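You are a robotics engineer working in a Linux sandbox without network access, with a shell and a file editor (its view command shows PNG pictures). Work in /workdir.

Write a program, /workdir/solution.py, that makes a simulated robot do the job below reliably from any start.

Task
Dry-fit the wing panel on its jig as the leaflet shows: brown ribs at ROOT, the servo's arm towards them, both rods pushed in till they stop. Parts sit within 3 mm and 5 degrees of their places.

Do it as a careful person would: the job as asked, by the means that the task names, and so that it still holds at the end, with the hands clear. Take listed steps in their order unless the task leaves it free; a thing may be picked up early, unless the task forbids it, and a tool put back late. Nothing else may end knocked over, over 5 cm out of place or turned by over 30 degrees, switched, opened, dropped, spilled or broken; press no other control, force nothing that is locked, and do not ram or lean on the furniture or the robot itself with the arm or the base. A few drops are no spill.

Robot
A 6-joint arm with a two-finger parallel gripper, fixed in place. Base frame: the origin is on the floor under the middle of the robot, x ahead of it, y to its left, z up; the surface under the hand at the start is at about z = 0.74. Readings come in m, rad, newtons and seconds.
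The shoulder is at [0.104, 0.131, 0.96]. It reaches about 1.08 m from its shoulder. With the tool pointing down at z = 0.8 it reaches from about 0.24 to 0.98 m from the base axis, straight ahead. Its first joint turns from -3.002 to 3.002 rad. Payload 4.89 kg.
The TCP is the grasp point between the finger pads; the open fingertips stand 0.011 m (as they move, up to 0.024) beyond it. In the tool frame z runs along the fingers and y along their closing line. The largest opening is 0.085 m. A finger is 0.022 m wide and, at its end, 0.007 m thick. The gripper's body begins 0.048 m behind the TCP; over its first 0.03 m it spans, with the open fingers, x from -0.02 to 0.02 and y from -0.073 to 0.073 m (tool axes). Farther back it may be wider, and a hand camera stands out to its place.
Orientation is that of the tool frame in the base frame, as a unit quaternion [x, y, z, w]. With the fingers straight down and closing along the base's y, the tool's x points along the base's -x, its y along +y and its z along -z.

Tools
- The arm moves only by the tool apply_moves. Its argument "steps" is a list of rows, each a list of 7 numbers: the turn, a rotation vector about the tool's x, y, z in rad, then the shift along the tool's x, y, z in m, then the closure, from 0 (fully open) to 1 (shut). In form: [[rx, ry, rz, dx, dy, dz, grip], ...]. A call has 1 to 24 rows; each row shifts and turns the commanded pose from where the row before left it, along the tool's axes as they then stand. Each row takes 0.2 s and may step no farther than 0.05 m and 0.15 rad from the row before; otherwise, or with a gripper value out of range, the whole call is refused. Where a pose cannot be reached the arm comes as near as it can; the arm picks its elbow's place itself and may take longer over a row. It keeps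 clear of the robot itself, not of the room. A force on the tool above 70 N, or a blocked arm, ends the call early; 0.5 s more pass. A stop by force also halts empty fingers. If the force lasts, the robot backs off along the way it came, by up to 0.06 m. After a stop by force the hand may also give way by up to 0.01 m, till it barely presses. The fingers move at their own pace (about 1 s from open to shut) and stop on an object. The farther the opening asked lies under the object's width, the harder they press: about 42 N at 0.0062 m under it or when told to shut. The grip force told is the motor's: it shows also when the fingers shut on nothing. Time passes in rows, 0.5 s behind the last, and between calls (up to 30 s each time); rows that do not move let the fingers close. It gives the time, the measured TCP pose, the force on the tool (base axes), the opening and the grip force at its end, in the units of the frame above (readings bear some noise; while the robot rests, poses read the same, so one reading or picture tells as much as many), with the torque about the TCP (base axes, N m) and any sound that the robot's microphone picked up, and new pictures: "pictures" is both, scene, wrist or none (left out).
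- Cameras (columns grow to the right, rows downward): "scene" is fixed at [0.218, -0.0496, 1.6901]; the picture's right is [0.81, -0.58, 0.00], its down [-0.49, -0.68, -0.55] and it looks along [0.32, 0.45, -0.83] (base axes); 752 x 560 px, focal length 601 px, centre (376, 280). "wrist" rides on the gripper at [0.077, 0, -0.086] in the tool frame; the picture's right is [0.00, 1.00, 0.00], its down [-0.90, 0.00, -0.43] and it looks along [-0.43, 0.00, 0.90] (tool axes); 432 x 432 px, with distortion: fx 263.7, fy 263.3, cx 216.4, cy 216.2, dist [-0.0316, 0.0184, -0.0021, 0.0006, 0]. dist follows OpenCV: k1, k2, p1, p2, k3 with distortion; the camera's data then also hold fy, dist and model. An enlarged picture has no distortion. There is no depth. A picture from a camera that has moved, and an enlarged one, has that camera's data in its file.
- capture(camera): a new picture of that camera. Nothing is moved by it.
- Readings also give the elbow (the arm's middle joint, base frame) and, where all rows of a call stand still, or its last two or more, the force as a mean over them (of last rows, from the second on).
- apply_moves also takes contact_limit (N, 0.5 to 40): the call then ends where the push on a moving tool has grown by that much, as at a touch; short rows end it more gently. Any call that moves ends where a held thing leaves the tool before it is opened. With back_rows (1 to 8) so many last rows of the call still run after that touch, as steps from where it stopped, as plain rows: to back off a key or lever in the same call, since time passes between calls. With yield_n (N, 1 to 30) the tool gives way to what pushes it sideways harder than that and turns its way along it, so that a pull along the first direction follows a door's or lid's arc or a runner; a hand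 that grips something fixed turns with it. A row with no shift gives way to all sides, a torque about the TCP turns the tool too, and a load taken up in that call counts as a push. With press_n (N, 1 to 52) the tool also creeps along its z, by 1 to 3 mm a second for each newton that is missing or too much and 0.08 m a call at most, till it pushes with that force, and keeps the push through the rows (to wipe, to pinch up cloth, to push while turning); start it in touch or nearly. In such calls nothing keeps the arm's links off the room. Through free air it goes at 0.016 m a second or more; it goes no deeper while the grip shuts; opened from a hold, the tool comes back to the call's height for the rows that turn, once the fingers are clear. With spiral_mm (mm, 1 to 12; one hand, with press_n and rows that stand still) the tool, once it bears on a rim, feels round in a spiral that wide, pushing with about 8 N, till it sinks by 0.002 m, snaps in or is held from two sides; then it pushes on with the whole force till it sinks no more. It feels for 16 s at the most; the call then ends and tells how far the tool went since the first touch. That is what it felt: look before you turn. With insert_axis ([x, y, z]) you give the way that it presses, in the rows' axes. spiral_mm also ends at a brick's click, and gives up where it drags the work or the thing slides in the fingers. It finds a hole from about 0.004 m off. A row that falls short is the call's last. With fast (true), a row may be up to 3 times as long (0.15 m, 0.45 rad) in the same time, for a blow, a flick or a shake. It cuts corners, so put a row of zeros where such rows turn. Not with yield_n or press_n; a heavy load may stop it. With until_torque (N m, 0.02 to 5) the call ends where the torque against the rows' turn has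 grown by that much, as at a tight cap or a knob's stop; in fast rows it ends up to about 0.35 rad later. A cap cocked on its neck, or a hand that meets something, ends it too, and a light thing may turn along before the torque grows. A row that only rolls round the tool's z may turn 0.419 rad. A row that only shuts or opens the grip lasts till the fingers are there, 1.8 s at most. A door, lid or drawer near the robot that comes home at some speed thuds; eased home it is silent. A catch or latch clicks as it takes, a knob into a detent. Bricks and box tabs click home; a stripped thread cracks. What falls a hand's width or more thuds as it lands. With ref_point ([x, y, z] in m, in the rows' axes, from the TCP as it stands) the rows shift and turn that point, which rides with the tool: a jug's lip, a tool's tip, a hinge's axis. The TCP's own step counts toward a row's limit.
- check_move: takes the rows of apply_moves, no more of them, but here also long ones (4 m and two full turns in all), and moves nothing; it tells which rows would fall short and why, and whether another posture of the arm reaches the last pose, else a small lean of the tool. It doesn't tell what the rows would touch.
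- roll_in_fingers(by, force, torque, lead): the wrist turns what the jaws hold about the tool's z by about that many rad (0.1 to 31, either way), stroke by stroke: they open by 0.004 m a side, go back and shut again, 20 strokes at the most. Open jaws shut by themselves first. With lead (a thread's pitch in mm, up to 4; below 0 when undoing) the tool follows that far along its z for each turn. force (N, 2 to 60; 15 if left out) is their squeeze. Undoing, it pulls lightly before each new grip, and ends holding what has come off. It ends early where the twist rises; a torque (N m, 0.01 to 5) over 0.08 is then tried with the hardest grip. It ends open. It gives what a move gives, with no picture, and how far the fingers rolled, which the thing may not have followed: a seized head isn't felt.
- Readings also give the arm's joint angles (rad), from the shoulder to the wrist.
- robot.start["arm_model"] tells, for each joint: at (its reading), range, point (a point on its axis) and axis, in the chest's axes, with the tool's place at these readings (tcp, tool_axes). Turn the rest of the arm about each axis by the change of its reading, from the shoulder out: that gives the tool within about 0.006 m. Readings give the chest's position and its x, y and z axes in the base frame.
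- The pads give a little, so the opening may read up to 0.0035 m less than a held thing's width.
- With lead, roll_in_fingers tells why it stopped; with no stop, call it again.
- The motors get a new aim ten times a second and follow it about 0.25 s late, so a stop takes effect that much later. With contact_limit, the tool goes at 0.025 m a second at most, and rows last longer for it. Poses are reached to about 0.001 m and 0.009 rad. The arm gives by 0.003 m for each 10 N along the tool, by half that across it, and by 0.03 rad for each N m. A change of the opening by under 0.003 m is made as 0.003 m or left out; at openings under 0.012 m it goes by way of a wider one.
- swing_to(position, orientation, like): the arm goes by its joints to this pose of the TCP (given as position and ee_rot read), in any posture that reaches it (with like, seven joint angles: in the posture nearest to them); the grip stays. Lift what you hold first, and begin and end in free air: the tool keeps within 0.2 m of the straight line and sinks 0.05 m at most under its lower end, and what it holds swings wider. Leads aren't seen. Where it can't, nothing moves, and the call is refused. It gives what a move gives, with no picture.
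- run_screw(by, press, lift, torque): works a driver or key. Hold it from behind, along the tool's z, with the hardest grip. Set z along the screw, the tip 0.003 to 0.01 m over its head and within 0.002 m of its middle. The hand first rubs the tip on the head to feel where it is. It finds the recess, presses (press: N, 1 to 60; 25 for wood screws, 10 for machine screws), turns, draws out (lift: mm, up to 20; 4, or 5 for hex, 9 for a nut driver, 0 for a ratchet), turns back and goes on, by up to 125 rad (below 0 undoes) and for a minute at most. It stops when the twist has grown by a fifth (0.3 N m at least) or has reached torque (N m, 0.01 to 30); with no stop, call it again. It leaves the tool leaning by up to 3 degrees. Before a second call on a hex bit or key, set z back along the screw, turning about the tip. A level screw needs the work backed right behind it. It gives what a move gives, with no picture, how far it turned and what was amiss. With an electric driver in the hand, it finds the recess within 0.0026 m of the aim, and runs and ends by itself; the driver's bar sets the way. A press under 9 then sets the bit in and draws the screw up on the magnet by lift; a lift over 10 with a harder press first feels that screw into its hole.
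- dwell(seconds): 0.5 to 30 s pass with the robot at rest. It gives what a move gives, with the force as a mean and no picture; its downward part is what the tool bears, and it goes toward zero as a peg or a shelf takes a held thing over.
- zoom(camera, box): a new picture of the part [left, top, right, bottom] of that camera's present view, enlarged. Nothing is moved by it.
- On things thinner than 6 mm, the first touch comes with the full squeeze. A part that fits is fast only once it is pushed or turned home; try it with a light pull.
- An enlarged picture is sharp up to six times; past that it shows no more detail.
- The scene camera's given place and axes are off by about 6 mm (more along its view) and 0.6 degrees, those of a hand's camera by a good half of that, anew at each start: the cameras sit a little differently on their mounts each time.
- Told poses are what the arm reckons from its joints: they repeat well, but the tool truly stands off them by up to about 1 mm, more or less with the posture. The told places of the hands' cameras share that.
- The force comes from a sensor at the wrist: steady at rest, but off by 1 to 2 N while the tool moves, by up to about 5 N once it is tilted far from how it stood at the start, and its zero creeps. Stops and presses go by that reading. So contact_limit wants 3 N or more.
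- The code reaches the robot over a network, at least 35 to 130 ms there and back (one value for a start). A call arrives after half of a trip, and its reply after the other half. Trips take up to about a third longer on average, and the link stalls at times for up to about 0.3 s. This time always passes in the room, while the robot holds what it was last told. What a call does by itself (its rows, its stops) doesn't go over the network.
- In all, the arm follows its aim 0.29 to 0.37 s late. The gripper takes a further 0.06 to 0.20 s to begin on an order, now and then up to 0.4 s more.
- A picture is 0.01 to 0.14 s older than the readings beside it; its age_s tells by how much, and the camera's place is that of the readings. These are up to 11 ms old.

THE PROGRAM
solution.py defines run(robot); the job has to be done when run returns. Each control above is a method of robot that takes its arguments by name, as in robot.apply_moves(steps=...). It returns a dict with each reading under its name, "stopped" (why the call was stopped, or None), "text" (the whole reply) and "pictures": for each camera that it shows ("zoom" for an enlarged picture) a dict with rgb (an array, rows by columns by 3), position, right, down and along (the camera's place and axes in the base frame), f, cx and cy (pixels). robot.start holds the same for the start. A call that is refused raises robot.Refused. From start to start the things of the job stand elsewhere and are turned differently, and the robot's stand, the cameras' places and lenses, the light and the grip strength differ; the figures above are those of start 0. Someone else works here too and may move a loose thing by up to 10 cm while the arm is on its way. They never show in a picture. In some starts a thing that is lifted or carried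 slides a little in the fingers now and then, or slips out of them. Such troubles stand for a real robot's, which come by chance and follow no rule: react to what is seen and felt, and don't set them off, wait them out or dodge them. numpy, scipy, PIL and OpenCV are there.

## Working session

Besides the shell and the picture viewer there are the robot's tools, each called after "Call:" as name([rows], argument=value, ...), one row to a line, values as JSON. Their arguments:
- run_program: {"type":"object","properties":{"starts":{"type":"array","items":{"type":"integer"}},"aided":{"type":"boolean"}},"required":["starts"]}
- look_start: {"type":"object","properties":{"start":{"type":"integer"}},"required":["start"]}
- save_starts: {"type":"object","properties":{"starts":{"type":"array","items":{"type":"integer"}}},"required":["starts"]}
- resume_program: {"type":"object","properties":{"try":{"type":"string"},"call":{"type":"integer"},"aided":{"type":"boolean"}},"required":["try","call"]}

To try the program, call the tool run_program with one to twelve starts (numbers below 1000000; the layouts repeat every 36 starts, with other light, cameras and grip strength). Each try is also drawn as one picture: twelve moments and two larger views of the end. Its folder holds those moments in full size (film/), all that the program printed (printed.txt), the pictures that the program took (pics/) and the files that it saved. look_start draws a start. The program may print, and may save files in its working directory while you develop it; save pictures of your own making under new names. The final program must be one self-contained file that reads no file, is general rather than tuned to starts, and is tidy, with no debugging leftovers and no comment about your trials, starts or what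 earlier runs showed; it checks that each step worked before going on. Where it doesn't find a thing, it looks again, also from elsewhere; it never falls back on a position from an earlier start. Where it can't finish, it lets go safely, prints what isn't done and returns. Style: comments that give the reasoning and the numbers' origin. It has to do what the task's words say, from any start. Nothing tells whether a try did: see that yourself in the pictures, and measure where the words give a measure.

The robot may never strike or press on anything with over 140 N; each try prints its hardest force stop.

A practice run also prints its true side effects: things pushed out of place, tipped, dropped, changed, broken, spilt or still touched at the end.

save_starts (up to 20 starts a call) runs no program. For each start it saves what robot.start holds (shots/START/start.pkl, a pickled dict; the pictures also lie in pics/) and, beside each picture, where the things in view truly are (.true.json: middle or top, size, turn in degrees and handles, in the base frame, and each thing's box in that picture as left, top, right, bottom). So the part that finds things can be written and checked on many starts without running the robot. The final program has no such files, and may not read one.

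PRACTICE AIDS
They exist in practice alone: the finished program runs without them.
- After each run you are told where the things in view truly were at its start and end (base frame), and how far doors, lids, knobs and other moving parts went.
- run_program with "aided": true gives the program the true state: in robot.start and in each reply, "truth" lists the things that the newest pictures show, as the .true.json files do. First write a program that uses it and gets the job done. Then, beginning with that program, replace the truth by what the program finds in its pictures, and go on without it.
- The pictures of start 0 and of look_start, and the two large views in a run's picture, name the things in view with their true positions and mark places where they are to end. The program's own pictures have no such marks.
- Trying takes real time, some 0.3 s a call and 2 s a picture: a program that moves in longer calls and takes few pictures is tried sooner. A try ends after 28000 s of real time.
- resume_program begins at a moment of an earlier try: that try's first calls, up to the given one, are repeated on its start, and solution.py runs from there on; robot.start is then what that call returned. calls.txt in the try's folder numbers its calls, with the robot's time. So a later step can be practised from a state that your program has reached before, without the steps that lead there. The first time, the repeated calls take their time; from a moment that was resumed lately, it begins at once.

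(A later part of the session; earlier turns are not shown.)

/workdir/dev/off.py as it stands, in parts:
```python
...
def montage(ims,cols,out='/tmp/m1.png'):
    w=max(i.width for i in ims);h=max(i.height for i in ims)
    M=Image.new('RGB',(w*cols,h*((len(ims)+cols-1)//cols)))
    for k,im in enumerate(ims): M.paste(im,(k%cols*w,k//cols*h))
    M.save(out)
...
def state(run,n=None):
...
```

```bash
cd /workdir && cat src/50_bench.py; cat dev/dbg.py dev/drop.py dev/off.py dev/sum.py
```

```text
# ---------------------------------------------------------------------------------------------
# The bench: where the jig, the parts and everything else stand
# ---------------------------------------------------------------------------------------------

STATED_TABLE = 740
# The stretch of bench that belongs to this kit, and the same up to its front edge (jig's axes).
WORK_AREA = box((-270, 420), (-560, 490), (0, 0))
FRONT_AREA = box((-390, 290), (-560, 490), (0, 0))


def lean(pose, pivot, degrees):
    """The pose, leant towards the robot about the pivot, which brings far things into reach."""
    bearing = shift(*pivot) @ turn("z", np.degrees(np.arctan2(pivot[1], pivot[0])))
    return bearing @ turn("y", -degrees) @ inverse(bearing) @ pose


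class Clutter:
    """Maps of what isn't part of the kit: racks, the leaflet, other people's things."""

    def __init__(self, plan, hand, jig):
        self.low, self.pitch, self.table = plan.low, plan.pitch, jig[2, 3] - BOARD[2]
        tints = hand.tint(cv2.GaussianBlur(plan.rgb, (0, 0), 1))
        self.bare = np.linalg.norm((tints - hand.table_tint)[..., :2], axis=2) < 0.14
        self.bare &= plan.rgb.any(2)
        self.wall = plan.points[0, self.bare.mean(0) > 0.1, 0].max()    # where the bench ends behind
        dark = (likeness(tints, FIXTURE) > 0.5) & plan.rgb.any(2)
        self.racks = self.filtered(self.filtered(dark, cv2.MORPH_OPEN, 11), cv2.MORPH_DILATE, 9) > 0
        self.things = self.filtered(~self.bare & ~dark & plan.rgb.any(2), cv2.MORPH_CLOSE, 8)
        self.erase(carry(jig, JIG.extremes), 12)
        # Leaflets are the only things behind the jig and the ribs' rack that fill a square of 60 mm.
        filled = cv2.blur(self.things.astype(np.float32), [int(60 / self.pitch)] * 2) > 0.8
        filled = self.filtered(filled & (plan.points[..., 0] > jig[0, 3] + 130), cv2.MORPH_DILATE, 60)
        self.leaflet = np.cumsum(filled & self.things, axis=1) > 0
        self.paper = self.filtered(self.leaflet | (plan.points[..., 0] > self.wall), cv2.MORPH_DILATE, 14) > 0
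        _, x, y, degrees = plan.bars(dark.astype(np.float32), *CRADLE, 1)[0]
        self.cradle = shift(x, y, self.table + CRADLE_SEAT) @ turn("z", degrees)
        self.heights = None

    def filtered(self, image, operation, width):
        return cv2.morphologyEx(image.astype(np.uint8), operation, np.ones([int(width / self.pitch)] * 2))

    def erase(self, corners, margin):
        outline = cv2.convexHull(((corners[:, :2] - self.low) / self.pitch).astype(np.int32))
        cv2.fillConvexPoly(self.things, outline, 0)
        cv2.polylines(self.things, [outline], True, 0, int(2 * margin / self.pitch))

    def rate_heights(self, parts):
        """What is left besides the parts may be 70 mm high. A leaflet is 265 mm high and leans
        back by 0.6 mm for each mm of height. All get a margin of 10 mm."""
        for part in parts:
            self.erase(part.corners, 8)
        wedge = np.minimum(np.cumsum(self.leaflet, axis=1) * self.pitch / 0.6, 275)
        heights = np.where(self.leaflet, wedge, 70 * self.filtered(self.things, cv2.MORPH_OPEN, 16))
        self.heights = cv2.dilate(heights.astype(np.float32), np.ones([int(20 / self.pitch)] * 2))

    def at(self, image, points):
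        cells = np.round((points[..., :2] - self.low) / self.pitch).astype(int)
        cells = np.clip(cells, 0, np.array(image.shape[::-1]) - 1)
        return image[cells[..., 1], cells[..., 0]]

    def in_cradle(self, point):
        return (np.abs(carry(inverse(self.cradle), point)[:2]) < np.divide(CRADLE, 2)).all()

    def explains(self, part):
        """Whether a sighting may be just the edge of the leaflet or the wall or, for a rod, that
        of a rack."""
        if self.at(self.paper, part.axis).mean() > 0.7:
            return True
        return part.kind.rod and self.at(self.racks, part.axis).mean() > 0.8 and not self.in_cradle(part.middle)

    def hits(self, points):
        """Whether any of the points may touch something tall. Nothing is known of what stands
        more than 80 mm to the left and right of the map: it may be a wall."""
        half = len(self.bare) * self.pitch / 2
        beyond = (np.abs(points[:, 1] - self.low[1] - half) > half + 80) | (points[:, 0] > self.wall - 15)
        heights = np.where(beyond, np.inf, self.at(self.heights, points))
        return ((heights > 0) & (points[:, 2] < self.table + heights)).any()

    def rack_depth(self, points):
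        """How deep the points may go into a rack: with their pegs, racks are 18 mm high."""
        return (self.table + 19 - points[self.at(self.racks, points), 2]).max(initial=0)


class Bench:
    def __init__(self, hand):
        self.hand, self.parts = hand, []
        self.jig = self.clutter = None
        self.bumps = []                 # where the fingers met something that wasn't foreseen

    @property
    def table(self):
        return self.jig[2, 3] - BOARD[2]

    def bodies(self, near, but=None, margin=60):
        """The solids and poses of the parts that come within the margin of the points' box."""
        low, high = near.min(0) - margin, near.max(0) + margin
        return [(part.kind.solid, part.pose) for part in self.parts if part is not but
                and (part.corners.max(0) > low).all() and (part.corners.min(0) < high).all()]

    def around(self, part):
        """What may hide or touch the part."""
        return [(JIG, self.jig), *self.bodies(part.corners, but=part)]

    # Getting about ---------------------------------------------------------------------------

    def go(self, target, level, load=np.empty((0, 3))):
        """Takes the hand to the target by a way at that level or higher on which neither the
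        gripper nor its load (points in the tool's axes) meets anything tall."""
        hand = self.hand
        points = np.vstack([hand.gripper(hand.gap).points[::3], load])

        def clear(way):
            poses = [blend(start, end, share) for start, end in zip(way, way[1:-1])
                     for share in np.linspace(0, 1, 12)]
            inside = all(np.hypot(*pose[:2, 3]) > 300 and reachable(pose, 10) for pose in way[1:-2])
            return inside and not any(self.clutter.hits(carry(pose, points)) for pose in poses)

        ways = [hand.way(target, level + rise, retreat)
                for rise in (0, 50, 120, 250) for retreat in (0, 50, 100, 170)]
        way = next(filter(clear, ways), None) if self.clutter else ways[0]
        if way is None:
            raise Mishap("there is no clear way for the arm")
        if len(load):                   # it may have slid in the fingers and hang lower
            stop = hand.move(*way[:-1]) or hand.move(target, stride=4, contact_limit=6)
        else:
            stop = hand.move(*way)
        if stop:
            debug("STOP", stop)
            raise Mishap("the arm was stopped on its way")

    def hover(self, pose):
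        """Takes the empty hand to a pose from which to look, as near to this one as it reaches."""
        for _ in range(5):
            if not reachable(pose, 30):
                pose = lean(pose, (pose @ CAMERA)[:3, 3], 5)
        while not reachable(pose, 30) and np.hypot(*pose[:2, 3]) > 500:
            pose = shift(*-10 * unit(pose[:2, 3])) @ pose
        self.go(pose, STATED_TABLE + 120)

    # The jig ---------------------------------------------------------------------------------

    def find_jig(self):
        """Spots the jig in the scene camera, else in the wrist camera, and then makes sure of it
        from right above. The hand stays over the leaflet's height until the jig is known."""
        hand, level = self.hand, STATED_TABLE + BOARD[2]
        above = shift(450, 0, STATED_TABLE + 340) @ DOWN
        for bearing in (None, 0, 25, -25, 50, -50):
            if bearing is not None:
                self.go(turn("z", bearing) @ above, above[2, 3])
            for picture in (hand.scene(), hand.picture()):
                rough = spot_jig([picture], (200, -900), (1100, 900), level, 4)
                if rough is None:
                    continue
                self.go(shift(*rough[:2, 3] - (30, 0), above[2, 3]) @ DOWN, above[2, 3])
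                view = hand.picture()
                rough = spot_jig([view], rough[:2, 3] - 260, rough[:2, 3] + 260, level, 2)
                if rough is None:
                    continue
                views = [view, *[hand.enlarged((x, 140), 216) for x in (130, 302)]]
                rough = fit(BARE_BOARD, [], rough, views, (5, 5, 5, 0.5, 0.5, 1.5))[0]
                # The spars' lines lie off centre, which tells ROOT from TIP.
                self.jig, score = max((fit_jig(rough @ turn("z", way), views, (1, 0.2))
                                       for way in (0, 180)), key=lambda found: found[1])
                debug("jig", to_vector(self.jig), score)
                if score > 0.4:
                    return views
        raise Trouble("the jig is nowhere to be seen")

    def calibrate(self, views):
        """Finds how the camera truly sits on the hand, and the jig to a tenth of a millimetre,
        from views of the jig with the hand turned and tilted."""
        hand = self.hand
        # The turns grow by degrees, so that the error never shows as a jump from one printed
        # line to the next, which is only 3.7 mm away.
        for x, y, z, yaw, pitch in ((-10, 0, 170, 0, 0), (-10, 0, 130, 12, 10), (-10, 0, 110, 35, 22),
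                                    (0, -20, 100, 90, 0), (0, -40, 100, 90, -25), (-20, 0, 100, -20, -20),
                                    (0, 30, 100, -90, -20), (0, 0, 110, -90, 20)):
            self.hover(self.jig @ shift(x, y, z) @ turn("z", yaw) @ turn("y", pitch) @ DOWN)
            views += [hand.picture(), hand.enlarged((216, 130), 216)]
            self.jig, score = fit_jig(self.jig, views, (2, 0.4), mount_spread=(2, 0.4))
        debug("calibrate", to_vector(self.jig), score, to_vector(hand.mount_error) * [1, 1, 1, 1e3, 1e3, 1e3])
        if score < 0.4:
            raise Trouble("the jig's lines don't agree between the views")
        spots = carry(self.jig, [(x, y, 0) for x in range(-60, 61, 20) for y in range(-132, 133, 44)])
        ring = carry(self.jig, [(x, y, -BOARD[2]) for x in (-180, -150, -120, 125) for y in range(-160, 161, 20)])
        # The first view shows the jig with the table round it, and sets the brightness. Its white
        # may be overexposed, so the hue comes from wherever the jig isn't.
        whites = np.concatenate([view.samples(spots) for view in views])
        hue = np.median(unit(whites[whites.max(1) < 245]), 0)
        hand.white = hue * (np.median(views[0].samples(spots), 0) / hue).max()
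        hand.table_tint = hand.tint(np.median(views[0].samples(ring), 0))
        debug("white", hand.white, np.median(views[0].samples(spots), 0), hand.table_tint)

    # The parts -------------------------------------------------------------------------------

    def overfly(self, area):
        """Pictures that cover the area (corners in the jig's axes), mostly twice over."""
        hand, pictures = self.hand, []
        first, last = np.clip([area[:, 1].min() + 50, area[:, 1].max() - 80], -510, 410)
        rows = np.linspace(first, last, max(2, 1 + int(np.ceil((last - first) / 150))))
        if carry(inverse(self.jig), hand.aim[:3, 3])[1] > rows.mean():
            rows = rows[::-1]
        hand.open_to(FULL_GAP)
        for y in rows:
            # From this height the picture's two upper quarters cover 650 by 300 mm of bench.
            # Beside the leaflet there is less bench to cover.
            x = np.clip(area[:, 0].mean() + 10, -80, np.interp(y, (-150, 300), (85, 20)))
            self.hover(self.jig @ shift(x, y - 50, 325) @ turn("z", -90) @ DOWN)
            pictures += [hand.enlarged((x, 108), 216) for x in (108, 324)]
        return pictures

    def plan(self, pictures, area, height):
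        corners = carry(self.jig, area)
        return Plan(pictures, corners.min(0)[:2], corners.max(0)[:2], self.table + height, 1.25)

    def survey(self, wanted):
        """Maps the bench and finds the wanted parts, which stand on the table or in racks."""
        pictures = self.overfly(WORK_AREA)
        plan = self.plan(pictures, WORK_AREA, 16)
        clutter = Clutter(plan, self.hand, self.jig)
        self.parts = search(wanted, pictures, plan, clutter, [])
        clutter.rate_heights(self.parts)
        self.clutter = clutter
        debug_plan(plan, clutter)

    def find(self, kind, last_seen=None):
        """Finds one more part of the kind: first near where it was, then anywhere, then from
        elsewhere. It may lie on the table, on the jig or on what is fitted there."""
        areas = [WORK_AREA, FRONT_AREA]
        if last_seen is not None:
            x, y, _ = carry(inverse(self.jig), last_seen)
            reach = 130 + kind.solid.size[0] / 2
            near = box((x - reach, x + reach), (y - reach, y + reach), (0, 0))
            areas.insert(0, np.clip(near, FRONT_AREA[0], WORK_AREA[-1]))
        for area in areas:
            pictures = self.overfly(area)
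            matches = [match for height in (8, 26, 46) for match in search(
                [kind], pictures, self.plan(pictures, area, height), self.clutter, self.parts, guess=True)]
            matches.sort(key=lambda match: -match.score)
            distinct = [match for k, match in enumerate(matches) if all(
                np.linalg.norm(match.middle - better.middle) > 6 for better in matches[:k])]
            for part in distinct[:6]:
                debug("try", part.middle, part.edges, part.colour)
                if self.confirm(part, anyhow=True) and not any(map(part.overlaps, self.parts)):
                    self.parts.append(part)
                    return part
        raise Lost(f"no further {kind.name} is to be seen")

    def vantage(self, target, bearing, slant):
        """A hand pose whose camera sees the target, slanting by so many degrees along the bearing:
        the nearest and most upright one that is in reach and clear of everything."""
        gripper = self.hand.gripper(FULL_GAP).points
        for distance, degrees in itertools.product((210, 260, 320, 380), range(0, 46, 5)):
            eye = shift(*target) @ turn("z", bearing) @ turn("y", -slant) @ shift(z=distance)
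            pose = shift(*eye[:3, 3]) @ turn("z", bearing) @ DOWN @ shift(*-CAMERA[:3, 3])
            pose = lean(pose, target, degrees)
            points = carry(pose, gripper)
            if (reachable(pose, 25) and np.hypot(*pose[:2, 3]) > 300 and points[:, 2].min() > self.table + 75
                    and not self.clutter.hits(points - (0, 0, 15))):
                return distance + 3 * degrees, pose
        return np.inf, None

    def inspect(self, part):
        """Close pictures of the part, taken across its length at two slants."""
        hand, options = self.hand, []
        for side in (-90, 90):
            costs, poses = zip(*[self.vantage(part.middle, heading(part.bearing) + side, slant)
                                 for slant in (28, -6)])
            if np.isfinite(sum(costs)):
                options.append((sum(costs) + 0.2 * abs(posture(poses[0])[1]), poses))
        pictures = []
        for pose in min(options, key=lambda option: option[0])[1] if options else ():
            self.go(pose, self.table + 110)
            if hand.gap < FULL_GAP - 2:
                hand.open_to(FULL_GAP)
            pictures += self.close_ups(part)
        return pictures

    def close_ups(self, part):
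        """Enlarged pictures that between them show the whole part."""
        corners = carry(inverse(self.hand.pose @ CAMERA), part.corners)
        pixels = PICTURE_SIZE / 2 + FOCAL_LENGTH * corners[:, :2] / corners[:, 2:]
        low, high = np.clip([pixels.min(0) - 22, pixels.max(0) + 22], 0, PICTURE_SIZE)
        count = 1 + int(high[0] - low[0] > 260)
        size = max((high[0] - low[0]) / count, high[1] - low[1], PICTURE_SIZE / 5)
        return [self.hand.enlarged((x, (low[1] + high[1]) / 2), size)
                for x in np.linspace(low[0], high[0], 2 * count + 1)[1::2]]

    def confirm(self, part, anyhow=False):
        """Looks closely at a part and settles its pose, its side and which way round it lies.
        With anyhow, it may also lean on something. Returns whether it is there."""
        for _ in range(4):
            pictures, before = self.inspect(part), part.middle
            if not pictures:
                return False
            match = identify(part, pictures, self.around(part), anyhow)
            if part.kind.rod:
                match = self.at_rest(match, pictures, self.around(part))
            # The edge of a board or a sheet may pass for a long part, but it has no ends.
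            if not match.sure or match.ends < 0.1 or self.sunk(match) or self.clutter.explains(match):
                debug("refused", match.middle, match.edges, match.colour, match.ends)
                return False
            part.pose, part.edges, part.colour = match.pose, match.edges, match.colour
            height = part.corners[:, 2].min() - self.table
            if height > 5 and self.vacant(part.axis, part):     # nothing would hold it up there
                part.pose = shift(z=-height) @ part.pose
            elif np.linalg.norm(part.middle - before) < 8:
                return True
        return False

    def at_rest(self, rod, pictures, bodies):
        """A rod's shading hides its outline, and a band of it may pass for the whole rod at
        another height. So it is also fitted as lying level on the table or in the cradle."""
        rest = self.table + CRADLE_SEAT * self.clutter.in_cradle(rod.middle)
        if rod.middle[2] > rest + 18:
            return rod
        level = shift(*rod.middle[:2], rest) @ turn("z", heading(rod.bearing))
        resting = best_match(rod.kind, [level @ shift(y=y) for y in (-3, 0, 3)], pictures,
                             (2, 1, 0.1, 0.1, 0.05, 1), bodies)
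        debug("rest", rod.middle, rod.score, resting.middle, resting.score)
        return resting if resting.score > 0.7 * rod.score else rod

    def sunk(self, part):
        """Whether a sighting puts the part into the table or the jig's board."""
        in_board = BARE_BOARD.distance(carry(inverse(self.jig), part.corners))
        return part.corners[:, 2].min() < self.table - 4 or (in_board < -3).sum() > 1

    def vacant(self, points, but):
        """Whether the table is bare at the points, with no part but that one within 8 mm."""
        on_map = self.clutter.at(self.clutter.bare, points) | (points[:, 0] < self.clutter.low[0] + 30)
        return on_map.mean() > 0.97 and all(
            np.hypot(*(carry(pose, solid.points)[:, None] - points)[..., :2].T).min() > 8
            for solid, pose in self.bodies(points, but))

    def on_bare_table(self, part, but=None):
        return np.abs(part.ground[2, 3] - self.table) < 4 and self.vacant(part.axis, but or part)

    def free_spots(self, part):
        """Ground frames on bare table in front of the jig, with room for the part and the fingers."""
        half = part.kind.solid.size[0] / 2 + 15
        patch = np.array([(x, y, 0) for x in np.linspace(-half, half, 30) for y in range(-40, 41, 8)])
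        for y, x in itertools.product((0, -80, 80, -160, 160, -240, 240), (-165, -195, -220)):
            ground = self.jig @ shift(x, y, -BOARD[2]) @ turn("z", 90)
            if self.vacant(carry(ground, patch), but=part):
                yield ground
import pickle,time,os,gzip
np.set_printoptions(precision=2,suppress=True,linewidth=200)
def debug(*a):
    with open('log.txt','a') as f: print(*[('%.2f'%x if isinstance(x,float) else x) for x in a],file=f)
class Counting:
    def __init__(s,r): s.r=r; s.n=0; s.truth=None; s.start=r.start; s.Refused=r.Refused
    def __getattr__(s,k):
        f=getattr(s.r,k)
        def g(**a):
            s.n+=1; r=f(**a)
            if r.get('truth') is not None and k in('capture','zoom'): s.truth=r['truth']
            if 'position' in r and k not in('capture','zoom'):
                with open('moves.txt','a') as o: print(s.n,k,len(a.get('steps',[])),{x:y for x,y in a.items() if x!='steps'},'t=%.1f'%r['time_s'],np.array(r['position'])*1000,'gap %.1f'%(1000*r['finger_gap']),'F',np.array(r['force']),'T',np.array(r['wrist_torque']),r['stopped'] or '',*[l for l in r['text'].split('\n') if 'sound' in l.lower()],file=o)
            return r
        return g
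def seen_truth(hand,part):
    T=hand.robot.truth
    if not T: return ''
    T=T['things'] if isinstance(T,dict) else T
    T=[t for t in T if 'centre' in t]
    if not T: return ''
    t=min(T,key=lambda t:np.linalg.norm(np.array(t['centre'])*1000-part.middle))
    return 'TRUE %s %s yaw %s tilt %s'%(t['name'][:8],np.array(t['centre'])*1000-part.middle,t.get('yaw'),t.get('tilt'))
def dump(bench,name):
    h=bench.hand; r=h.robot; h.robot=None; rd=h.reading; h.reading={k:v for k,v in rd.items() if k!='pictures'}
    pickle.dump(dict(jig=bench.jig,mount=h.mount_error,white=h.white,tt=h.table_tint,aim=h.aim,closure=h.closure,
        clutter=dict(bench.clutter.__dict__,heights=bench.clutter.heights.astype(np.int16)),
        parts=[(p.kind.name,p.pose,p.edges,p.colour,p.place,p.let_in) for p in bench.parts]),gzip.open(name,'wb',1))
    h.robot=r; h.reading=rd
def debug_plan(plan,c):
    cv2.imwrite('plan.png',np.hstack([np.clip(plan.rgb[...,::-1],0,255),np.dstack([np.clip(c.heights+40*c.racks,0,255),np.clip(c.heights,0,255),np.clip(c.heights+60*~c.bare,0,255)])]).astype(np.uint8))
def debug_truth(hand,*parts):
    T=hand.robot.truth
    if not T: return
    T=T['things'] if isinstance(T,dict) else T
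    T=[t for t in T if 'centre' in t]
    if not T: return
    t=min(T,key=lambda t:np.linalg.norm(np.array(t['centre'])*1000-parts[0].middle))
    debug('truth',hand.robot.n,t['name'],*[(np.array(t['centre'])*1000-p.middle)@parts[0].pose[:3,:3] for p in parts],t.get('yaw'),t.get('tilt'))
def debug_held(hand,kind,pose):
    T=hand.robot.truth
    if not T: return
    T=T['things'] if isinstance(T,dict) else T
    T=[t for t in T if 'centre' in t]
    t=min(T,key=lambda t:np.linalg.norm(np.array(t['centre'])*1000-carry(pose,kind.solid.middle)))
    with open('held.pk','ab') as f: pickle.dump((hand.robot.n,kind.name,pose,t),f)

def debug_dump(bench): dump(bench,'s%d.pkl'%bench.hand.robot.n)

def restore(job,name):
    d=pickle.load((gzip.open if open(name,'rb').read(1)==b'\x1f' else open)(name,'rb')); b=job.bench; h=job.hand; K=job.K={k.name:k for k,_ in job.steps}
    b.jig=d['jig']; h.mount_error=d['mount']; h.white=d['white']; h.table_tint=d['tt']; h.aim=d['aim']; h.closure=d['closure']
    b.clutter=Clutter.__new__(Clutter); b.clutter.__dict__=d['clutter']; b.clutter.__dict__.setdefault('wall',b.jig[0,3]+410)
    def place(k,p): return None if p is None else min(k.places,key=lambda q:np.linalg.norm((q-p)[:3,3]))
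    b.parts=[Part(K[a[0]],*a[1:4],0.5,place(K[a[0]],a[4]),a[5] if len(a)>5 else a[4] is not None) for a in d['parts']]
def debug_resume(job):
    robot=job.hand.robot
    if not robot.start['time_s']>0: return False
    name,*opt=open('/workdir/dev/resume.txt').read().split(); restore(job,name); robot.n=int(name.split('/s')[-1][:-4])
    job.hand.aim=job.hand.pose
    if opt:
        robot.n=int(opt[0]); job.hand.closure=float(np.clip(1-job.hand.gap/85.2,0,1))
    if len(opt)>1: job.steps=job.steps[:len(job.steps)-len(job.left_to_do())+int(opt[1])]
    done=[p for p in job.bench.parts if p.place is None]
    job.last=min(done,key=lambda p:np.linalg.norm(p.middle-job.hand.pose[:3,3]),default=None)
    return True

DROP_P=float(open('/workdir/dev/drop.txt').read().split()[0]); DROP_SALT=int(open('/workdir/dev/drop.txt').read().split()[1]); DROP_KINDS=open('/workdir/dev/drop.txt').read().split()[2:]
_carry=Job.carry_to
def carry_drop(self,pose):
    if not hasattr(self,'rng'): self.rng=np.random.default_rng([DROP_SALT,int(abs(self.bench.jig[0,3])*1000)]); self.dropped=set()
    hand=self.hand; part=self.part; key=(part.kind.name,len(self.left_to_do()))
    on_jig=np.abs(carry(inverse(self.bench.jig),carry(pose,part.kind.solid.middle))[0])<100
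    p=1 if any(k in part.kind.name.replace(' ','_') for k in DROP_KINDS) else DROP_P
    if key in self.dropped or not on_jig: return _carry(self,pose)
    self.dropped.add(key)
    if self.rng.random()>p: return _carry(self,pose)
    move=hand.move
    def cut(*poses,**o):
        rows=hand._rows(poses,40,0.14); k=int(self.rng.integers(1,min(len(rows),22)+1)); hand.move=move
        hand.robot.apply_moves(steps=rows[:k]+[[0.0]*6+[1.0]]); hand.open_to(hand.gap+14); hand.reading=hand.robot.dwell(seconds=1); hand.aim=hand.pose
        hand.move(shift(z=12)@hand.aim); hand.open_to(0)
        debug('DROP',carry(inverse(self.bench.jig),hand.pose[:3,3]).round()); return 'dropped'
    hand.move=cut
    return _carry(self,pose)
Job.carry_to=carry_drop
import sys,json,glob,pickle,time; sys.path.insert(0,'/workdir')
import solution
from solution import *
from PIL import Image,ImageDraw
class FakeRobot:
    start={'ee_rot':[0,1,0,0],'position':[.6,0,1],'finger_gap':.0852}
def load(f,hand,gap=None):
    d=json.load(open(f[:-4]+'.json')); d['rgb']=np.array(Image.open(f).convert('RGB'))
    p=Picture(d,hand); p.file=f
    if gap is not None: p.gap=gap
    return p
NAMES={'root rib':'brown rib','wing joiner rod':'black rod','locating rod':'steel rod'}
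KIT={k.name:k for k in make_kit()}
def truth(s):
    out=[]
    for t in json.load(open(glob.glob(f'/workdir/shots/{s%36}/pics/*scene*.true.json')[0]))['things']:
        k=KIT[NAMES.get(t['name'],t['name'])]; yaw=t['yaw']
        if 'rib' in k.name or 'plate' in k.name: yaw+=90
        if 'trailing' in k.name: yaw+=180
        out.append((k,shift(*np.array(t['centre'])*1000)@turn('z',yaw)@turn('x',-90 if t['tilt']>60 else 0)@shift(*-k.solid.middle),t))
    return out
def draw(p,items,scale=2,crop=None):
    im=Image.fromarray(np.clip(p.rgb,0,255).astype(np.uint8)).resize((p.rgb.shape[1]*scale,p.rgb.shape[0]*scale),Image.BICUBIC); d=ImageDraw.Draw(im)
    for solid,pose,col in items:
        w=carry(pose,solid.points); eye=carry(inverse(pose),p.camera[:3,3])
        w=w[~solid.blocks(solid.points,eye)]
        for u,v in (p.project(w)+.5)*scale-.5: d.point((round(u),round(v)),fill=col)
    return im
def montage(ims,cols,out='/tmp/m1.png'):
    w=max(i.width for i in ims);h=max(i.height for i in ims)
    M=Image.new('RGB',(w*cols,h*((len(ims)+cols-1)//cols)))
    for k,im in enumerate(ims): M.paste(im,(k%cols*w,k//cols*h))
    M.save(out)
np.set_printoptions(precision=2,suppress=True,linewidth=170)
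solution.debug=lambda *a: None
import os
def state(run,n=None):
    fs=sorted(glob.glob(f'/workdir/runs/{run}*/s*.pkl'),key=lambda f:int(f.split('/s')[-1][:-4]))
    f=fs[0] if n is None else [x for x in fs if int(x.split('/s')[-1][:-4])<=n][-1]
    job=Job(FakeRobot()); solution.restore(job,f); job.dir=os.path.dirname(f)
    # picture files by call number
    calls=[l.split() for l in open(job.dir+'/calls.txt')]; calls=[int(c[0]) for c in calls if len(c)>3 and c[3] in('zoom','capture')]
    pics=[p for p in sorted(glob.glob(job.dir+'/pics/*.png'),key=lambda p:int(os.path.basename(p).split('_')[0])) if not os.path.basename(p).startswith('000')]
    job.files=dict(zip(calls[len(calls)-len(pics):],pics))
    gaps={int(l.split()[0]):float(l.split('gap ')[1].split()[0]) for l in open(job.dir+'/moves.txt')}
    job.pic=lambda c: load(job.files[c],job.hand,gaps[max(k for k in gaps if k<c)])
    job.pics=lambda a,b: [job.pic(c) for c in sorted(job.files) if a<=c<=b]
    return job
import sys,re,glob
# one line per part unless something went wrong with it
for run in sys.argv[1:]:
  for d in sorted(glob.glob('/workdir/runs/'+run+'*')):
    print('##',d.split('/')[-1]); blocks=open(d+'/log.txt').read().split('===== ')
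    for b in blocks[1:]:
        L=[l for l in b.split('\n') if l and not re.match(r'match|bar|held|redness|hover|   jig|truth|FOUND|plan|grip|rest|touch',l)]
        seen=[l for l in L if l.startswith('seen')]
        if len(seen)==2 and not any(re.match('MISHAP|refused|AUDIT|TROUBLE|STOP',l) for l in L) and sum(l.startswith(('down 4','thread')) for l in L)==1: continue
        print('=',L[0]); out=[]
        for l in L[1:]:
            if l.startswith('seen'):
                m=re.match(r'seen (\d+) \[(.*?)\] (h\S+) tilt (\d+) (\S+) (\S+) mis (\S+) ?(TRUE (.{1,8}) \[(.*?)\])?',l)
                err=max(abs(float(x)) for x in m[10].split()) if m[10] else 0
                out.append('\n  %s (%s) %s t%s e%s m%s%s:'%(m[1],' '.join('%d'%float(x) for x in m[2].split()),m[3],m[4],m[5],m[7],' ERR%d'%err if err>2 and 'servo' not in L[0][-10:] else ''))
            elif l.startswith('down'): out.append('d'+l.split()[2][:-1])
            elif l.startswith('STOP') and ('left the' in l or 'dropped' in l): pass
            elif 'not between' in l: out.append('!lost')
            elif l.startswith('try'): out.append('try')
            elif l.startswith('refused'): out.append('no')
            elif l.startswith('thread'): out.append('th'+l.split()[-1][:-3])
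            elif l.startswith('push'): out.append('push')
            else: out.append(l.replace('MISHAP the','!')[:60])
        print(' '.join(out)[:1500].lstrip('\n'))
```

```bash
cd /workdir && python3 dev/sum.py 033 | cut -c1-260 | tail -90; ls runs/033_start40 | head -30; ls runs/033_start40/film
```

```text
  324 (175 140 -5) h-99 t0 e0.33 m180.3: 
  345 (176 140 -6) h-100 t0 e0.36 m180.4: ! servo is no longer where it was no try 
  370 (162 192 -5) h-101 t1 e0.32 m194.6: DROP [ 92. 113.  73.] !lost try 
  399 (118 121 -6) h-17 t1 e0.30 m133.7: !re is no room for the fingers round the servo 
  404 (118 121 -6) h-17 t1 e0.30 m133.8: !re is no room for the fingers round the servo try 
  435 (113 116 32) h-179 t92 e0.22 minf: ! fingers shut on nothing at the servo no try no try no try no try no try no try no TROUBLE no further servo is to be seen
## 033_start40
= slotted spar 55
  61 (-69 -189 -11) h2 t0 e0.60 m346.0: DROP [ -68. -108.   67.] !lost try 
  97 (-38 -69 7) h54 t0 e0.59 m103.1: d0.4 
  126 (-32 0 6) h90 t0 e0.49 m0.6:
= slotted spar 126
  132 (67 -232 1) h0 t0 e0.62 m395.8: 
  144 (67 -232 0) h0 t0 e0.62 m395.9: d0.3 
  175 (27 0 7) h90 t0 e0.58 m0.4:
= servo tray 247
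  251 (164 69 0) h-179 t0 e0.49 m166.4 ERR85: DROP [-2.  0. 61.] !lost try 
  280 (-2 0 14) h0 t0 e0.41 m0.8 ERR28:
= servo 280
  284 (157 228 -4) h130 t0 e0.29 m255.0: 
  304 (157 228 -4) h130 t1 e0.30 m255.1: DROP [135. 193.  80.] !lost try 
  333 (134 193 -4) h160 t0 e0.29 m213.6: !lost try 
  357 (119 130 -4) h82 t0 e0.32 m159.4: d1.2 
  388 (-2 -2 25) h-89 t1 e0.30 m1.2:
= brown rib 388
  393 (-4 262 5) h0 t0 e0.56 m416.4: 
  414 (-4 262 4) h0 t0 e0.59 m416.5: DROP [  -5. -116.  103.] !lost try no try no try 
  453 (0 -100 16) h1 t91 e0.50 minf: topple None 3.10 
  480 (-164 1 -4) h90 t0 e0.63 m241.1: 
  501 (-165 1 -4) h90 t0 e0.65 m241.3: d-0.7 
  525 (0 -153 13) h0 t0 e0.51 m0.4:
= brown rib 525
  531 (-4 378 4) h0 t0 e0.62 m488.5: DROP [-10. 378.  96.] !lost try try no try try no try no try try no try TROUBLE no further brown rib is to be seen
## 033_start41
= servo tray 202
  206 (163 70 0) h0 t0 e0.54 m165.6 ERR85: DROP [131.  56.  62.] !lost try 
  235 (130 54 2) h179 t3 e0.56 m132.4 ERR54: d0.3 
  260 (-1 0 14) h-179 t0 e0.46 m0.5 ERR29:
= servo 260
  265 (132 167 -5) h-3 t1 e0.37 m182.5: DROP [130. 168.  72.] !lost try 
  293 (131 167 -5) h-4 t2 e0.37 m181.5: d3.8 d-0.1 
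  322 (-1 0 25) h-90 t0 e0.35 m1.1:
= brown rib 322
  327 (-6 262 3) h0 t0 e0.62 m416.5: 
  348 (-6 262 3) h0 t0 e0.62 m416.6: DROP [-11. 187. 103.] !lost try no try 
  382 (-5 186 -4) h0 t0 e0.61 m340.8: d0.9 
  410 (0 -154 14) h0 t0 e0.52 m0.4:
= brown rib 410
  416 (-6 378 3) h0 t0 e0.59 m488.5: 
  431 (-6 378 3) h0 t0 e0.60 m488.6: !lost try 
  456 (-6 378 3) h0 t0 e0.54 m488.3: 
  471 (-6 378 3) h0 t0 e0.58 m488.4: d0.3 
  499 (1 -110 14) h0 t0 e0.47 m0.5:
= pale rib 528
  534 (-5 320 3) h0 t0 e0.57 m342.4: DROP [-39. 207. 107.] !lost try 
  564 (-2 206 -4) h0 t0 e0.66 m228.4: d-0.0 
  588 (1 -21 14) h0 t0 e0.45 m0.5:
= pale rib 588
  594 (-6 349 3) h0 t0 e0.58 m327.3: 
  624 (-6 349 3) h0 t0 e0.58 m327.7: DROP [-38. 204. 106.] !lost try 
  654 (-2 203 -4) h0 t0 e0.60 m181.7: d0.7 
  684 (0 22 14) h0 t0 e0.46 m0.5:
= pale rib 684
  690 (-6 407 3) h0 t0 e0.58 m341.4: 
  725 (-6 407 3) h0 t0 e0.61 m341.5: DROP [-21. 103. 101.] !lost try no try no try no try no try no try no try no try no try no try no try no try no try no try no try no try no TROUBLE no further pale rib is to be seen
## 033_start44
= slotted spar 55
  61 (69 -263 0) h0 t0 e0.55 m427.3: DROP [  18. -132.   71.] !lost try 
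  97 (10 -132 6) h-132 t43 e0.62 minf: 
  117 (-163 0 -15) h-88 t87 e0.61 minf: 
  123 (-163 0 -15) h-87 t87 e0.58 minf: topple None 4.10 
  151 (-165 0 -10) h-90 t0 e0.59 m133.8: d0.2 
  178 (-31 0 7) h-90 t0 e0.53 m0.4:
= leading edge strip 210
  216 (69 -294 1) h0 t0 e0.50 m458.3: DROP [-53. -50.  65.] !lost try 
  252 (-61 -51 16) h-72 t11 e0.45 minf: d1.8 d1.9 
  290 (-76 0 8) h-90 t0 e0.36 m0.2:
= trailing edge strip 290
  296 (69 -325 0) h179 t0 e0.59 m489.4: 
  320 (69 -325 0) h179 t0 e0.57 m489.6: DROP [  69. -325.   67.] !lost try 
  353 (69 -325 0) h179 t0 e0.59 m488.9: 
  377 (69 -325 0) h179 t0 e0.62 m489.1: d0.2 
  402 (77 0 5) h89 t0 e0.29 m0.3:
= servo tray 402
  406 (163 70 0) h0 t0 e0.51 m165.7 ERR87: DROP [32. 14. 62.] !lost try 
  435 (33 14 17) h179 t24 e0.44 minf ERR14: d0.7 
  458 (-1 0 14) h179 t0 e0.45 m0.4 ERR28:
= servo 458
  463 (154 154 -5) h136 t0 e0.32 m179.3: 
  484 (154 154 -5) h136 t0 e0.28 m179.5: DROP [-1. -0. 72.] !lost try try try no try no TROUBLE no further servo is to be seen
calls.txt
film
film.png
log.txt
moves.txt
pics
plan.png
printed.txt
s126.pkl
s132.pkl
s144.pkl
s175.pkl
s181.pkl
s212.pkl
s218.pkl
s247.pkl
s251.pkl
s280.pkl
s284.pkl
s304.pkl
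s333.pkl
s357.pkl
s388.pkl
s393.pkl
s414.pkl
s453.pkl
s480.pkl
s501.pkl
s525.pkl
s531.pkl
00_0s.png
01_34s.png
02_56s.png
03_129s.png
04_192s.png
05_267s.png
06_333s.png
07_471s.png
08_662s.png
09_870s.png
10_965s.png
11_1089s.png
```

```bash
cd /workdir && cat > dev/pp.py <<'EOF'
import sys; sys.path.insert(0,'/workdir/dev')
from off import *
# pp.py run:call run:call ... -> montage of the program's pictures at or after these calls
ims=[]
for a in sys.argv[1:]:
    run,c=a.split(':'); j=state(run); c=int(c)
    k=min([x for x in j.files if x>=c],default=max(j.files)); im=Image.open(j.files[k]).convert('RGB'); im.thumbnail((480,480)); ImageDraw.Draw(im).text((4,4),'%s:%d'%(run,k),fill=(255,0,0)); ims.append(im)
montage(ims,min(3,len(ims)))
EOF
for r in 39 40 41 44; do echo "## $r"; grep -n -E "DROP|^try|refused" runs/033_start$r/log.txt | tail -14; tail -3 runs/033_start$r/calls.txt; done; awk '$4=="zoom"{printf "%s ",$1}' runs/033_start40/calls.txt | tr ' ' '\n' | tail -70 | tr '\n' ' '
```

```text
## 39
492:try [683.29 548.45 794.43] 0.22 0.4715706
506:refused [688.92 546.37 789.6 ] 0.16 0.74707735 0.19
543:try [675.45 555.87 790.26] 0.19 0.61422247
549:refused [670.33 555.35 781.09] 0.16 0.14788002 0.20
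550:try [671.89 554.52 773.54] 0.21 0.45566216
554:refused [671.48 555.84 772.05] 0.21 0.023544218 0.26
555:try [683.47 552.04 788.3 ] 0.15 0.39861172
559:refused [687.37 553.9  789.92] 0.16 0.254019 0.10
596:try [682.63 559.11 793.66] 0.20 0.6500082
600:refused [678.71 560.43 792.49] 0.14 0.2607981 0.07
633:try [674.8 555.3 772.3] 0.22 0.62119865
637:refused [672.33 556.28 775.03] 0.15 0.18302634 0.16
638:try [679.83 556.45 788.38] 0.23 0.55176735
642:refused [678.11 556.68 788.89] 0.19 0.023470039 0.13
537 928.1 s apply_moves
538 932.9 s apply_moves
539 934.1 s apply_moves
## 40
611:try [574.87 179.24 773.88] 0.55 0.6488111
714:DROP [-10. 378.  96.]
831:try [567.79 662.56 761.08] 0.26 0.57214075
1024:try [602.46 368.42 784.96] 0.53 0.9163689
1077:refused [602.18 364.63 765.45] 0.22 0.629919 0.13
1078:try [604.07 193.44 785.38] 0.49 0.9261601
1115:try [545.11 368.02 784.94] 0.47 0.86181855
1168:refused [541.78 367.93 763.81] 0.22 0.64291275 0.12
1169:try [547.89 188.04 789.2 ] 0.41 0.85106623
1226:refused [544.3  180.96 785.03] 0.20 0.5738884 0.10
1347:try [540.84 368.88 788.76] 0.58 0.9374734
1436:try [597.91 193.37 787.34] 0.42 0.9226712
1509:refused [601.01 196.61 761.12] 0.43 0.62943757 0.33
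1510:try [597.74 369.03 785.58] 0.41 0.89972126
666 1085.0 s apply_moves
667 1088.0 s apply_moves
668 1089.1 s apply_moves
## 41
1674:try [571.2  314.89 744.68] 0.14 0.31383306
1678:refused [571.2  314.89 744.68] 0.00 0.00 0.00
1679:try [572.5  352.23 747.2 ] 0.12 0.36002696
1688:refused [572.81 355.59 748.05] 0.16 0.13648726 0.02
1875:try [597.5  470.76 791.46] 0.32 0.28223354
1912:refused [596.57 464.66 782.14] 0.17 0.4303974 0.07
1913:try [597.8  374.84 790.65] 0.27 0.27667516
1934:refused [595.42 426.55 784.59] 0.12 0.3650343 0.09
1935:try [571.01 304.1  743.64] 0.17 0.42162287
1939:refused [571.01 304.1  743.64] 0.00 0.00 0.00
1940:try [598.44 284.37 787.03] 0.27 0.22101143
1977:refused [597.45 291.28 780.61] 0.17 0.35487598 0.11
1978:try [571.69 398.62 743.72] 0.13 0.39773005
1982:refused [571.69 398.62 743.72] 0.00 0.00 0.00
884 1443.6 s apply_moves
885 1447.7 s apply_moves
886 1448.8 s apply_moves
## 44
180:try [587.57 196.32 768.07] 0.41 0.56560206
258:DROP [-53. -50.  65.]
285:try [515.62 278.36 775.58] 0.42 0.9003915
333:DROP [  69. -325.   67.]
360:try [645.13   4.23 757.72] 0.55 0.99007255
401:DROP [32. 14. 62.]
422:try [610.04 343.88 777.01] 0.30 0.8446208
464:DROP [-1. -0. 72.]
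479:try [575.27 327.29 790.75] 0.28 0.35169318
528:try [572.2  328.95 790.64] 0.24 0.67037594
537:try [578.87 317.2  752.92] 0.18 0.81157476
542:refused [580.76 317.92 752.36] 0.22 0.95587826 0.20
543:try [572.91 335.19 791.65] 0.16 0.50612426
548:refused [573.01 335.05 789.44] 0.15 0.86858094 0.16
584 962.1 s apply_moves
585 965.9 s apply_moves
586 967.1 s apply_moves
554 555 557 559 560 562 564 565 568 569 571 572 574 575 577 578 580 581 583 584 586 587 589 590 592 594 595 597 599 600 602 604 605 607 609 610 612 614 615 618 619 621 622 624 625 627 628 630 631 633 634 636 637 639 640 642 644 645 647 649 650 652 654 655 657 659 660 662 664 665 
```

```bash
cd /workdir && for r in 39 41 44; do awk '$4=="zoom"{printf "%s ",$1}' runs/033_start$r/calls.txt | tr ' ' '\n' | awk -v a=$([ $r = 39 ] && echo 390 || ([ $r = 41 ] && echo 725 || echo 484)) '$1>a && $1<a+50' | tr '\n' ' '; echo; done; python3 dev/pp.py 033_start39:398 033_start39:403 033_start40:557 033_start40:559 033_start41:748 033_start41:752 033_start44:508 033_start44:511 033_start44:514
```

```text
391 392 394 395 397 399 402 404 408 409 411 412 414 415 417 418 420 421 423 424 426 427 429 430 433 435 
742 743 745 746 748 749 752 754 755 757 759 760 762 764 765 767 769 770 772 774 
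502 503 505 506 508 509 511 513 515 517 520 521 523 524 526 527 529 530 532 533 
```

View /tmp/m1.png

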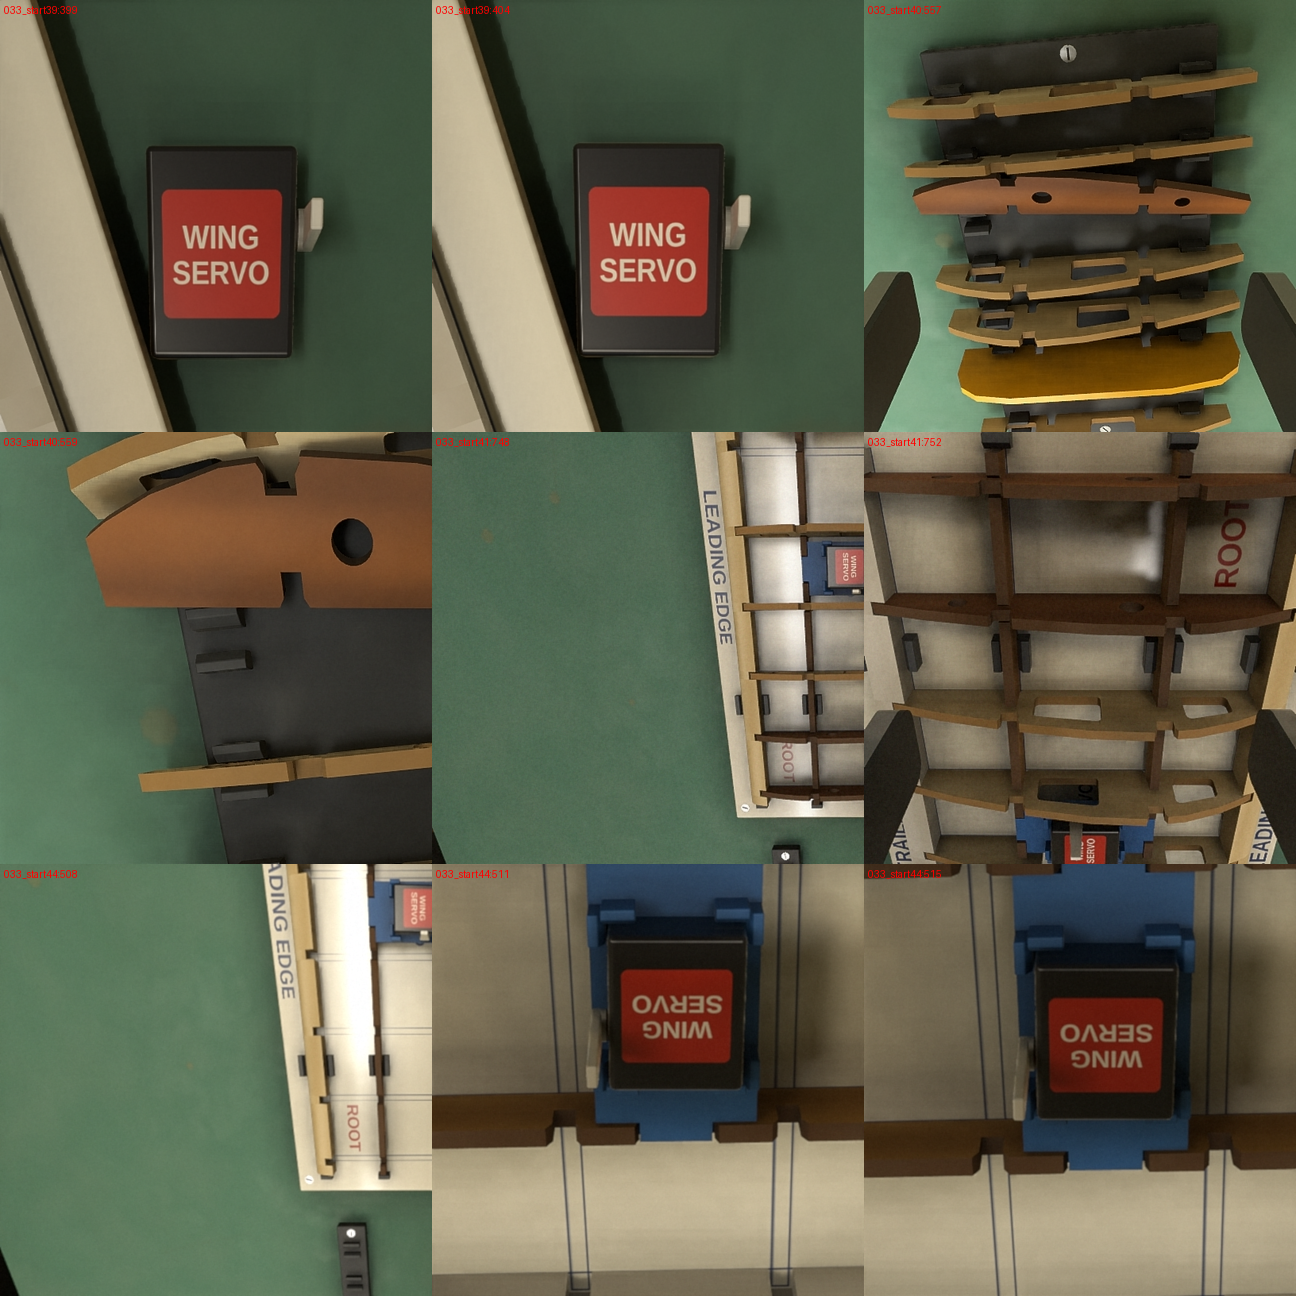

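```bash
cd /workdir && python3 dev/pp.py 033_start41:742 033_start41:743 033_start41:745 033_start41:746 033_start41:755 033_start41:760; awk '/DROP/{n++} n>=6' runs/033_start41/log.txt | grep -v redness | head -150 | cut -c1-170 | grep -v "^match.*0.0[0-9]/0.0" | head -80
```

```text
DROP [-21. 103. 101.]
STOP dropped
MISHAP the pale rib is not between the fingers
bar pale rib 1 [575. 311. 740.   0.]
match pale rib 0.52/0.87/200 0.43/0.86/153
bar pale rib 1 [573. 405. 740.   0.]
match pale rib 0.52/0.85/196 0.38/0.81/117
bar pale rib 1 [574. 359. 740.   0.]
match pale rib 0.56/0.88/234 0.46/0.83/164
bar pale rib 1 [567. 676. 740.   0.]
bar pale rib 1 [603. 470. 740.  90.]
match pale rib 0.31/0.25/25 0.29/0.24/23
bar pale rib 1 [540. 470. 740.  90.]
match pale rib 0.25/0.19/12 0.24/0.18/10
bar pale rib 1 [670. 308. 740. 176.]
bar pale rib 1 [664. 408. 740.   4.]
bar pale rib 2 [575. 310. 740.   0.]
match pale rib 0.26/0.43/24 0.16/0.36/2 0.16/0.39/2 0.27/0.41/23
bar pale rib 2 [574. 403. 740.   3.]
match pale rib 0.13/0.31/0 0.14/0.36/0 0.14/0.29/0 0.12/0.27/0
bar pale rib 2 [498. 348. 740.  84.]
match pale rib 0.13/0.25/0 0.09/0.13/0 0.10/0.20/0 0.09/0.25/0
bar pale rib 2 [498. 472. 740.  96.]
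match pale rib 0.08/0.17/0 0.08/0.22/0 0.07/0.23/0 0.07/0.20/0
bar pale rib 2 [575. 352. 740.   0.]
match pale rib 0.18/0.39/5 0.15/0.27/0 0.13/0.33/0 0.18/0.34/4
bar pale rib 1 [575. 312. 758.   0.]
match pale rib 0.52/0.87/201 0.38/0.86/123
bar pale rib 1 [573. 402. 758.   0.]
match pale rib 0.52/0.85/196 0.39/0.82/120
bar pale rib 1 [574. 359. 758.   0.]
match pale rib 0.56/0.88/234 0.45/0.83/163
bar pale rib 1 [602. 467. 758.  90.]
match pale rib 0.36/0.24/30 0.34/0.23/27
bar pale rib 1 [568. 675. 758.   0.]
bar pale rib 1 [667. 406. 758.   4.]
bar pale rib 1 [543. 467. 758.  90.]
match pale rib 0.25/0.21/12 0.25/0.18/12
bar pale rib 1 [676. 310. 758. 176.]
bar pale rib 2 [575. 312. 758.   0.]
match pale rib 0.33/0.58/49 0.15/0.38/0 0.15/0.45/0 0.30/0.53/37
bar pale rib 2 [574. 402. 758.   3.]
match pale rib 0.14/0.31/0 0.15/0.29/0 0.14/0.30/0 0.14/0.34/0
bar pale rib 2 [501. 349. 758.  84.]
match pale rib 0.13/0.23/0 0.08/0.18/0 0.10/0.25/0 0.08/0.18/0
bar pale rib 2 [503. 473. 758.  96.]
match pale rib 0.08/0.18/0 0.07/0.15/0 0.08/0.23/0 0.07/0.19/0
bar pale rib 1 [575. 315. 778.   0.]
match pale rib 0.43/0.85/137 0.41/0.81/123
bar pale rib 1 [573. 400. 778.   0.]
match pale rib 0.52/0.85/195 0.39/0.85/129
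bar pale rib 1 [574. 359. 778.   0.]
match pale rib 0.56/0.88/234 0.47/0.83/170
bar pale rib 1 [578. 672. 778.   0.]
bar pale rib 1 [602. 466. 778.  90.]
match pale rib 0.35/0.23/27 0.36/0.22/28
bar pale rib 1 [666. 312. 778. 176.]
bar pale rib 1 [666. 321. 778.   6.]
bar pale rib 1 [544. 465. 778.  90.]
match pale rib 0.24/0.18/9 0.25/0.16/9
bar pale rib 2 [577. 314. 778.   0.]
match pale rib 0.24/0.54/22 0.15/0.53/0 0.15/0.42/0 0.27/0.58/32
bar pale rib 2 [576. 400. 778.   3.]
match pale rib 0.13/0.39/0 0.11/0.19/0 0.12/0.29/0 0.11/0.25/0
bar pale rib 2 [506. 354. 778.  84.]
match pale rib 0.13/0.24/0 0.08/0.20/0 0.09/0.19/0 0.07/0.14/0
try [572.83 300.46 740.76] 0.26 0.42996886
refused [572.83 300.46 740.76] 0.00 0.00 0.00
try [600.64 465.68 791.8 ] 0.36 0.22382148
match pale rib 0.10/0.31/0
match pale rib 0.16/0.16/0 0.16/0.16/1 0.16/0.32/1 0.05/0.19/0 0.07/0.23/0 0.07/0.24/0 0.06/0.23/0 0.06/0.25/0 0.05/0.25/0 0.08/0.32/0 0.13/0.36/0 0.14/0.46/0 0.08/0.23/0
match pale rib 0.20/0.16/4 0.17/0.35/3 0.17/0.33/3 0.09/0.23/0 0.05/0.18/0 0.05/0.23/0 0.07/0.16/0 0.05/0.25/0 0.06/0.23/0 0.12/0.37/0 0.08/0.29/0 0.08/0.23/0 0.13/0.42/0
match pale rib 0.20/0.30/9
refused [604.1  460.9  783.48] 0.20 0.29587173 0.13
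try [572.07 347.   738.63] 0.18 0.3879248
refused [572.07 347.   738.63] 0.00 0.00 0.00
try [573.5  404.24 742.12] 0.14 0.36020994
refused [573.5  404.24 742.12] 0.00 0.00 0.00
try [545.   465.66 792.09] 0.25 0.16255108
match pale rib 0.11/0.32/0
```

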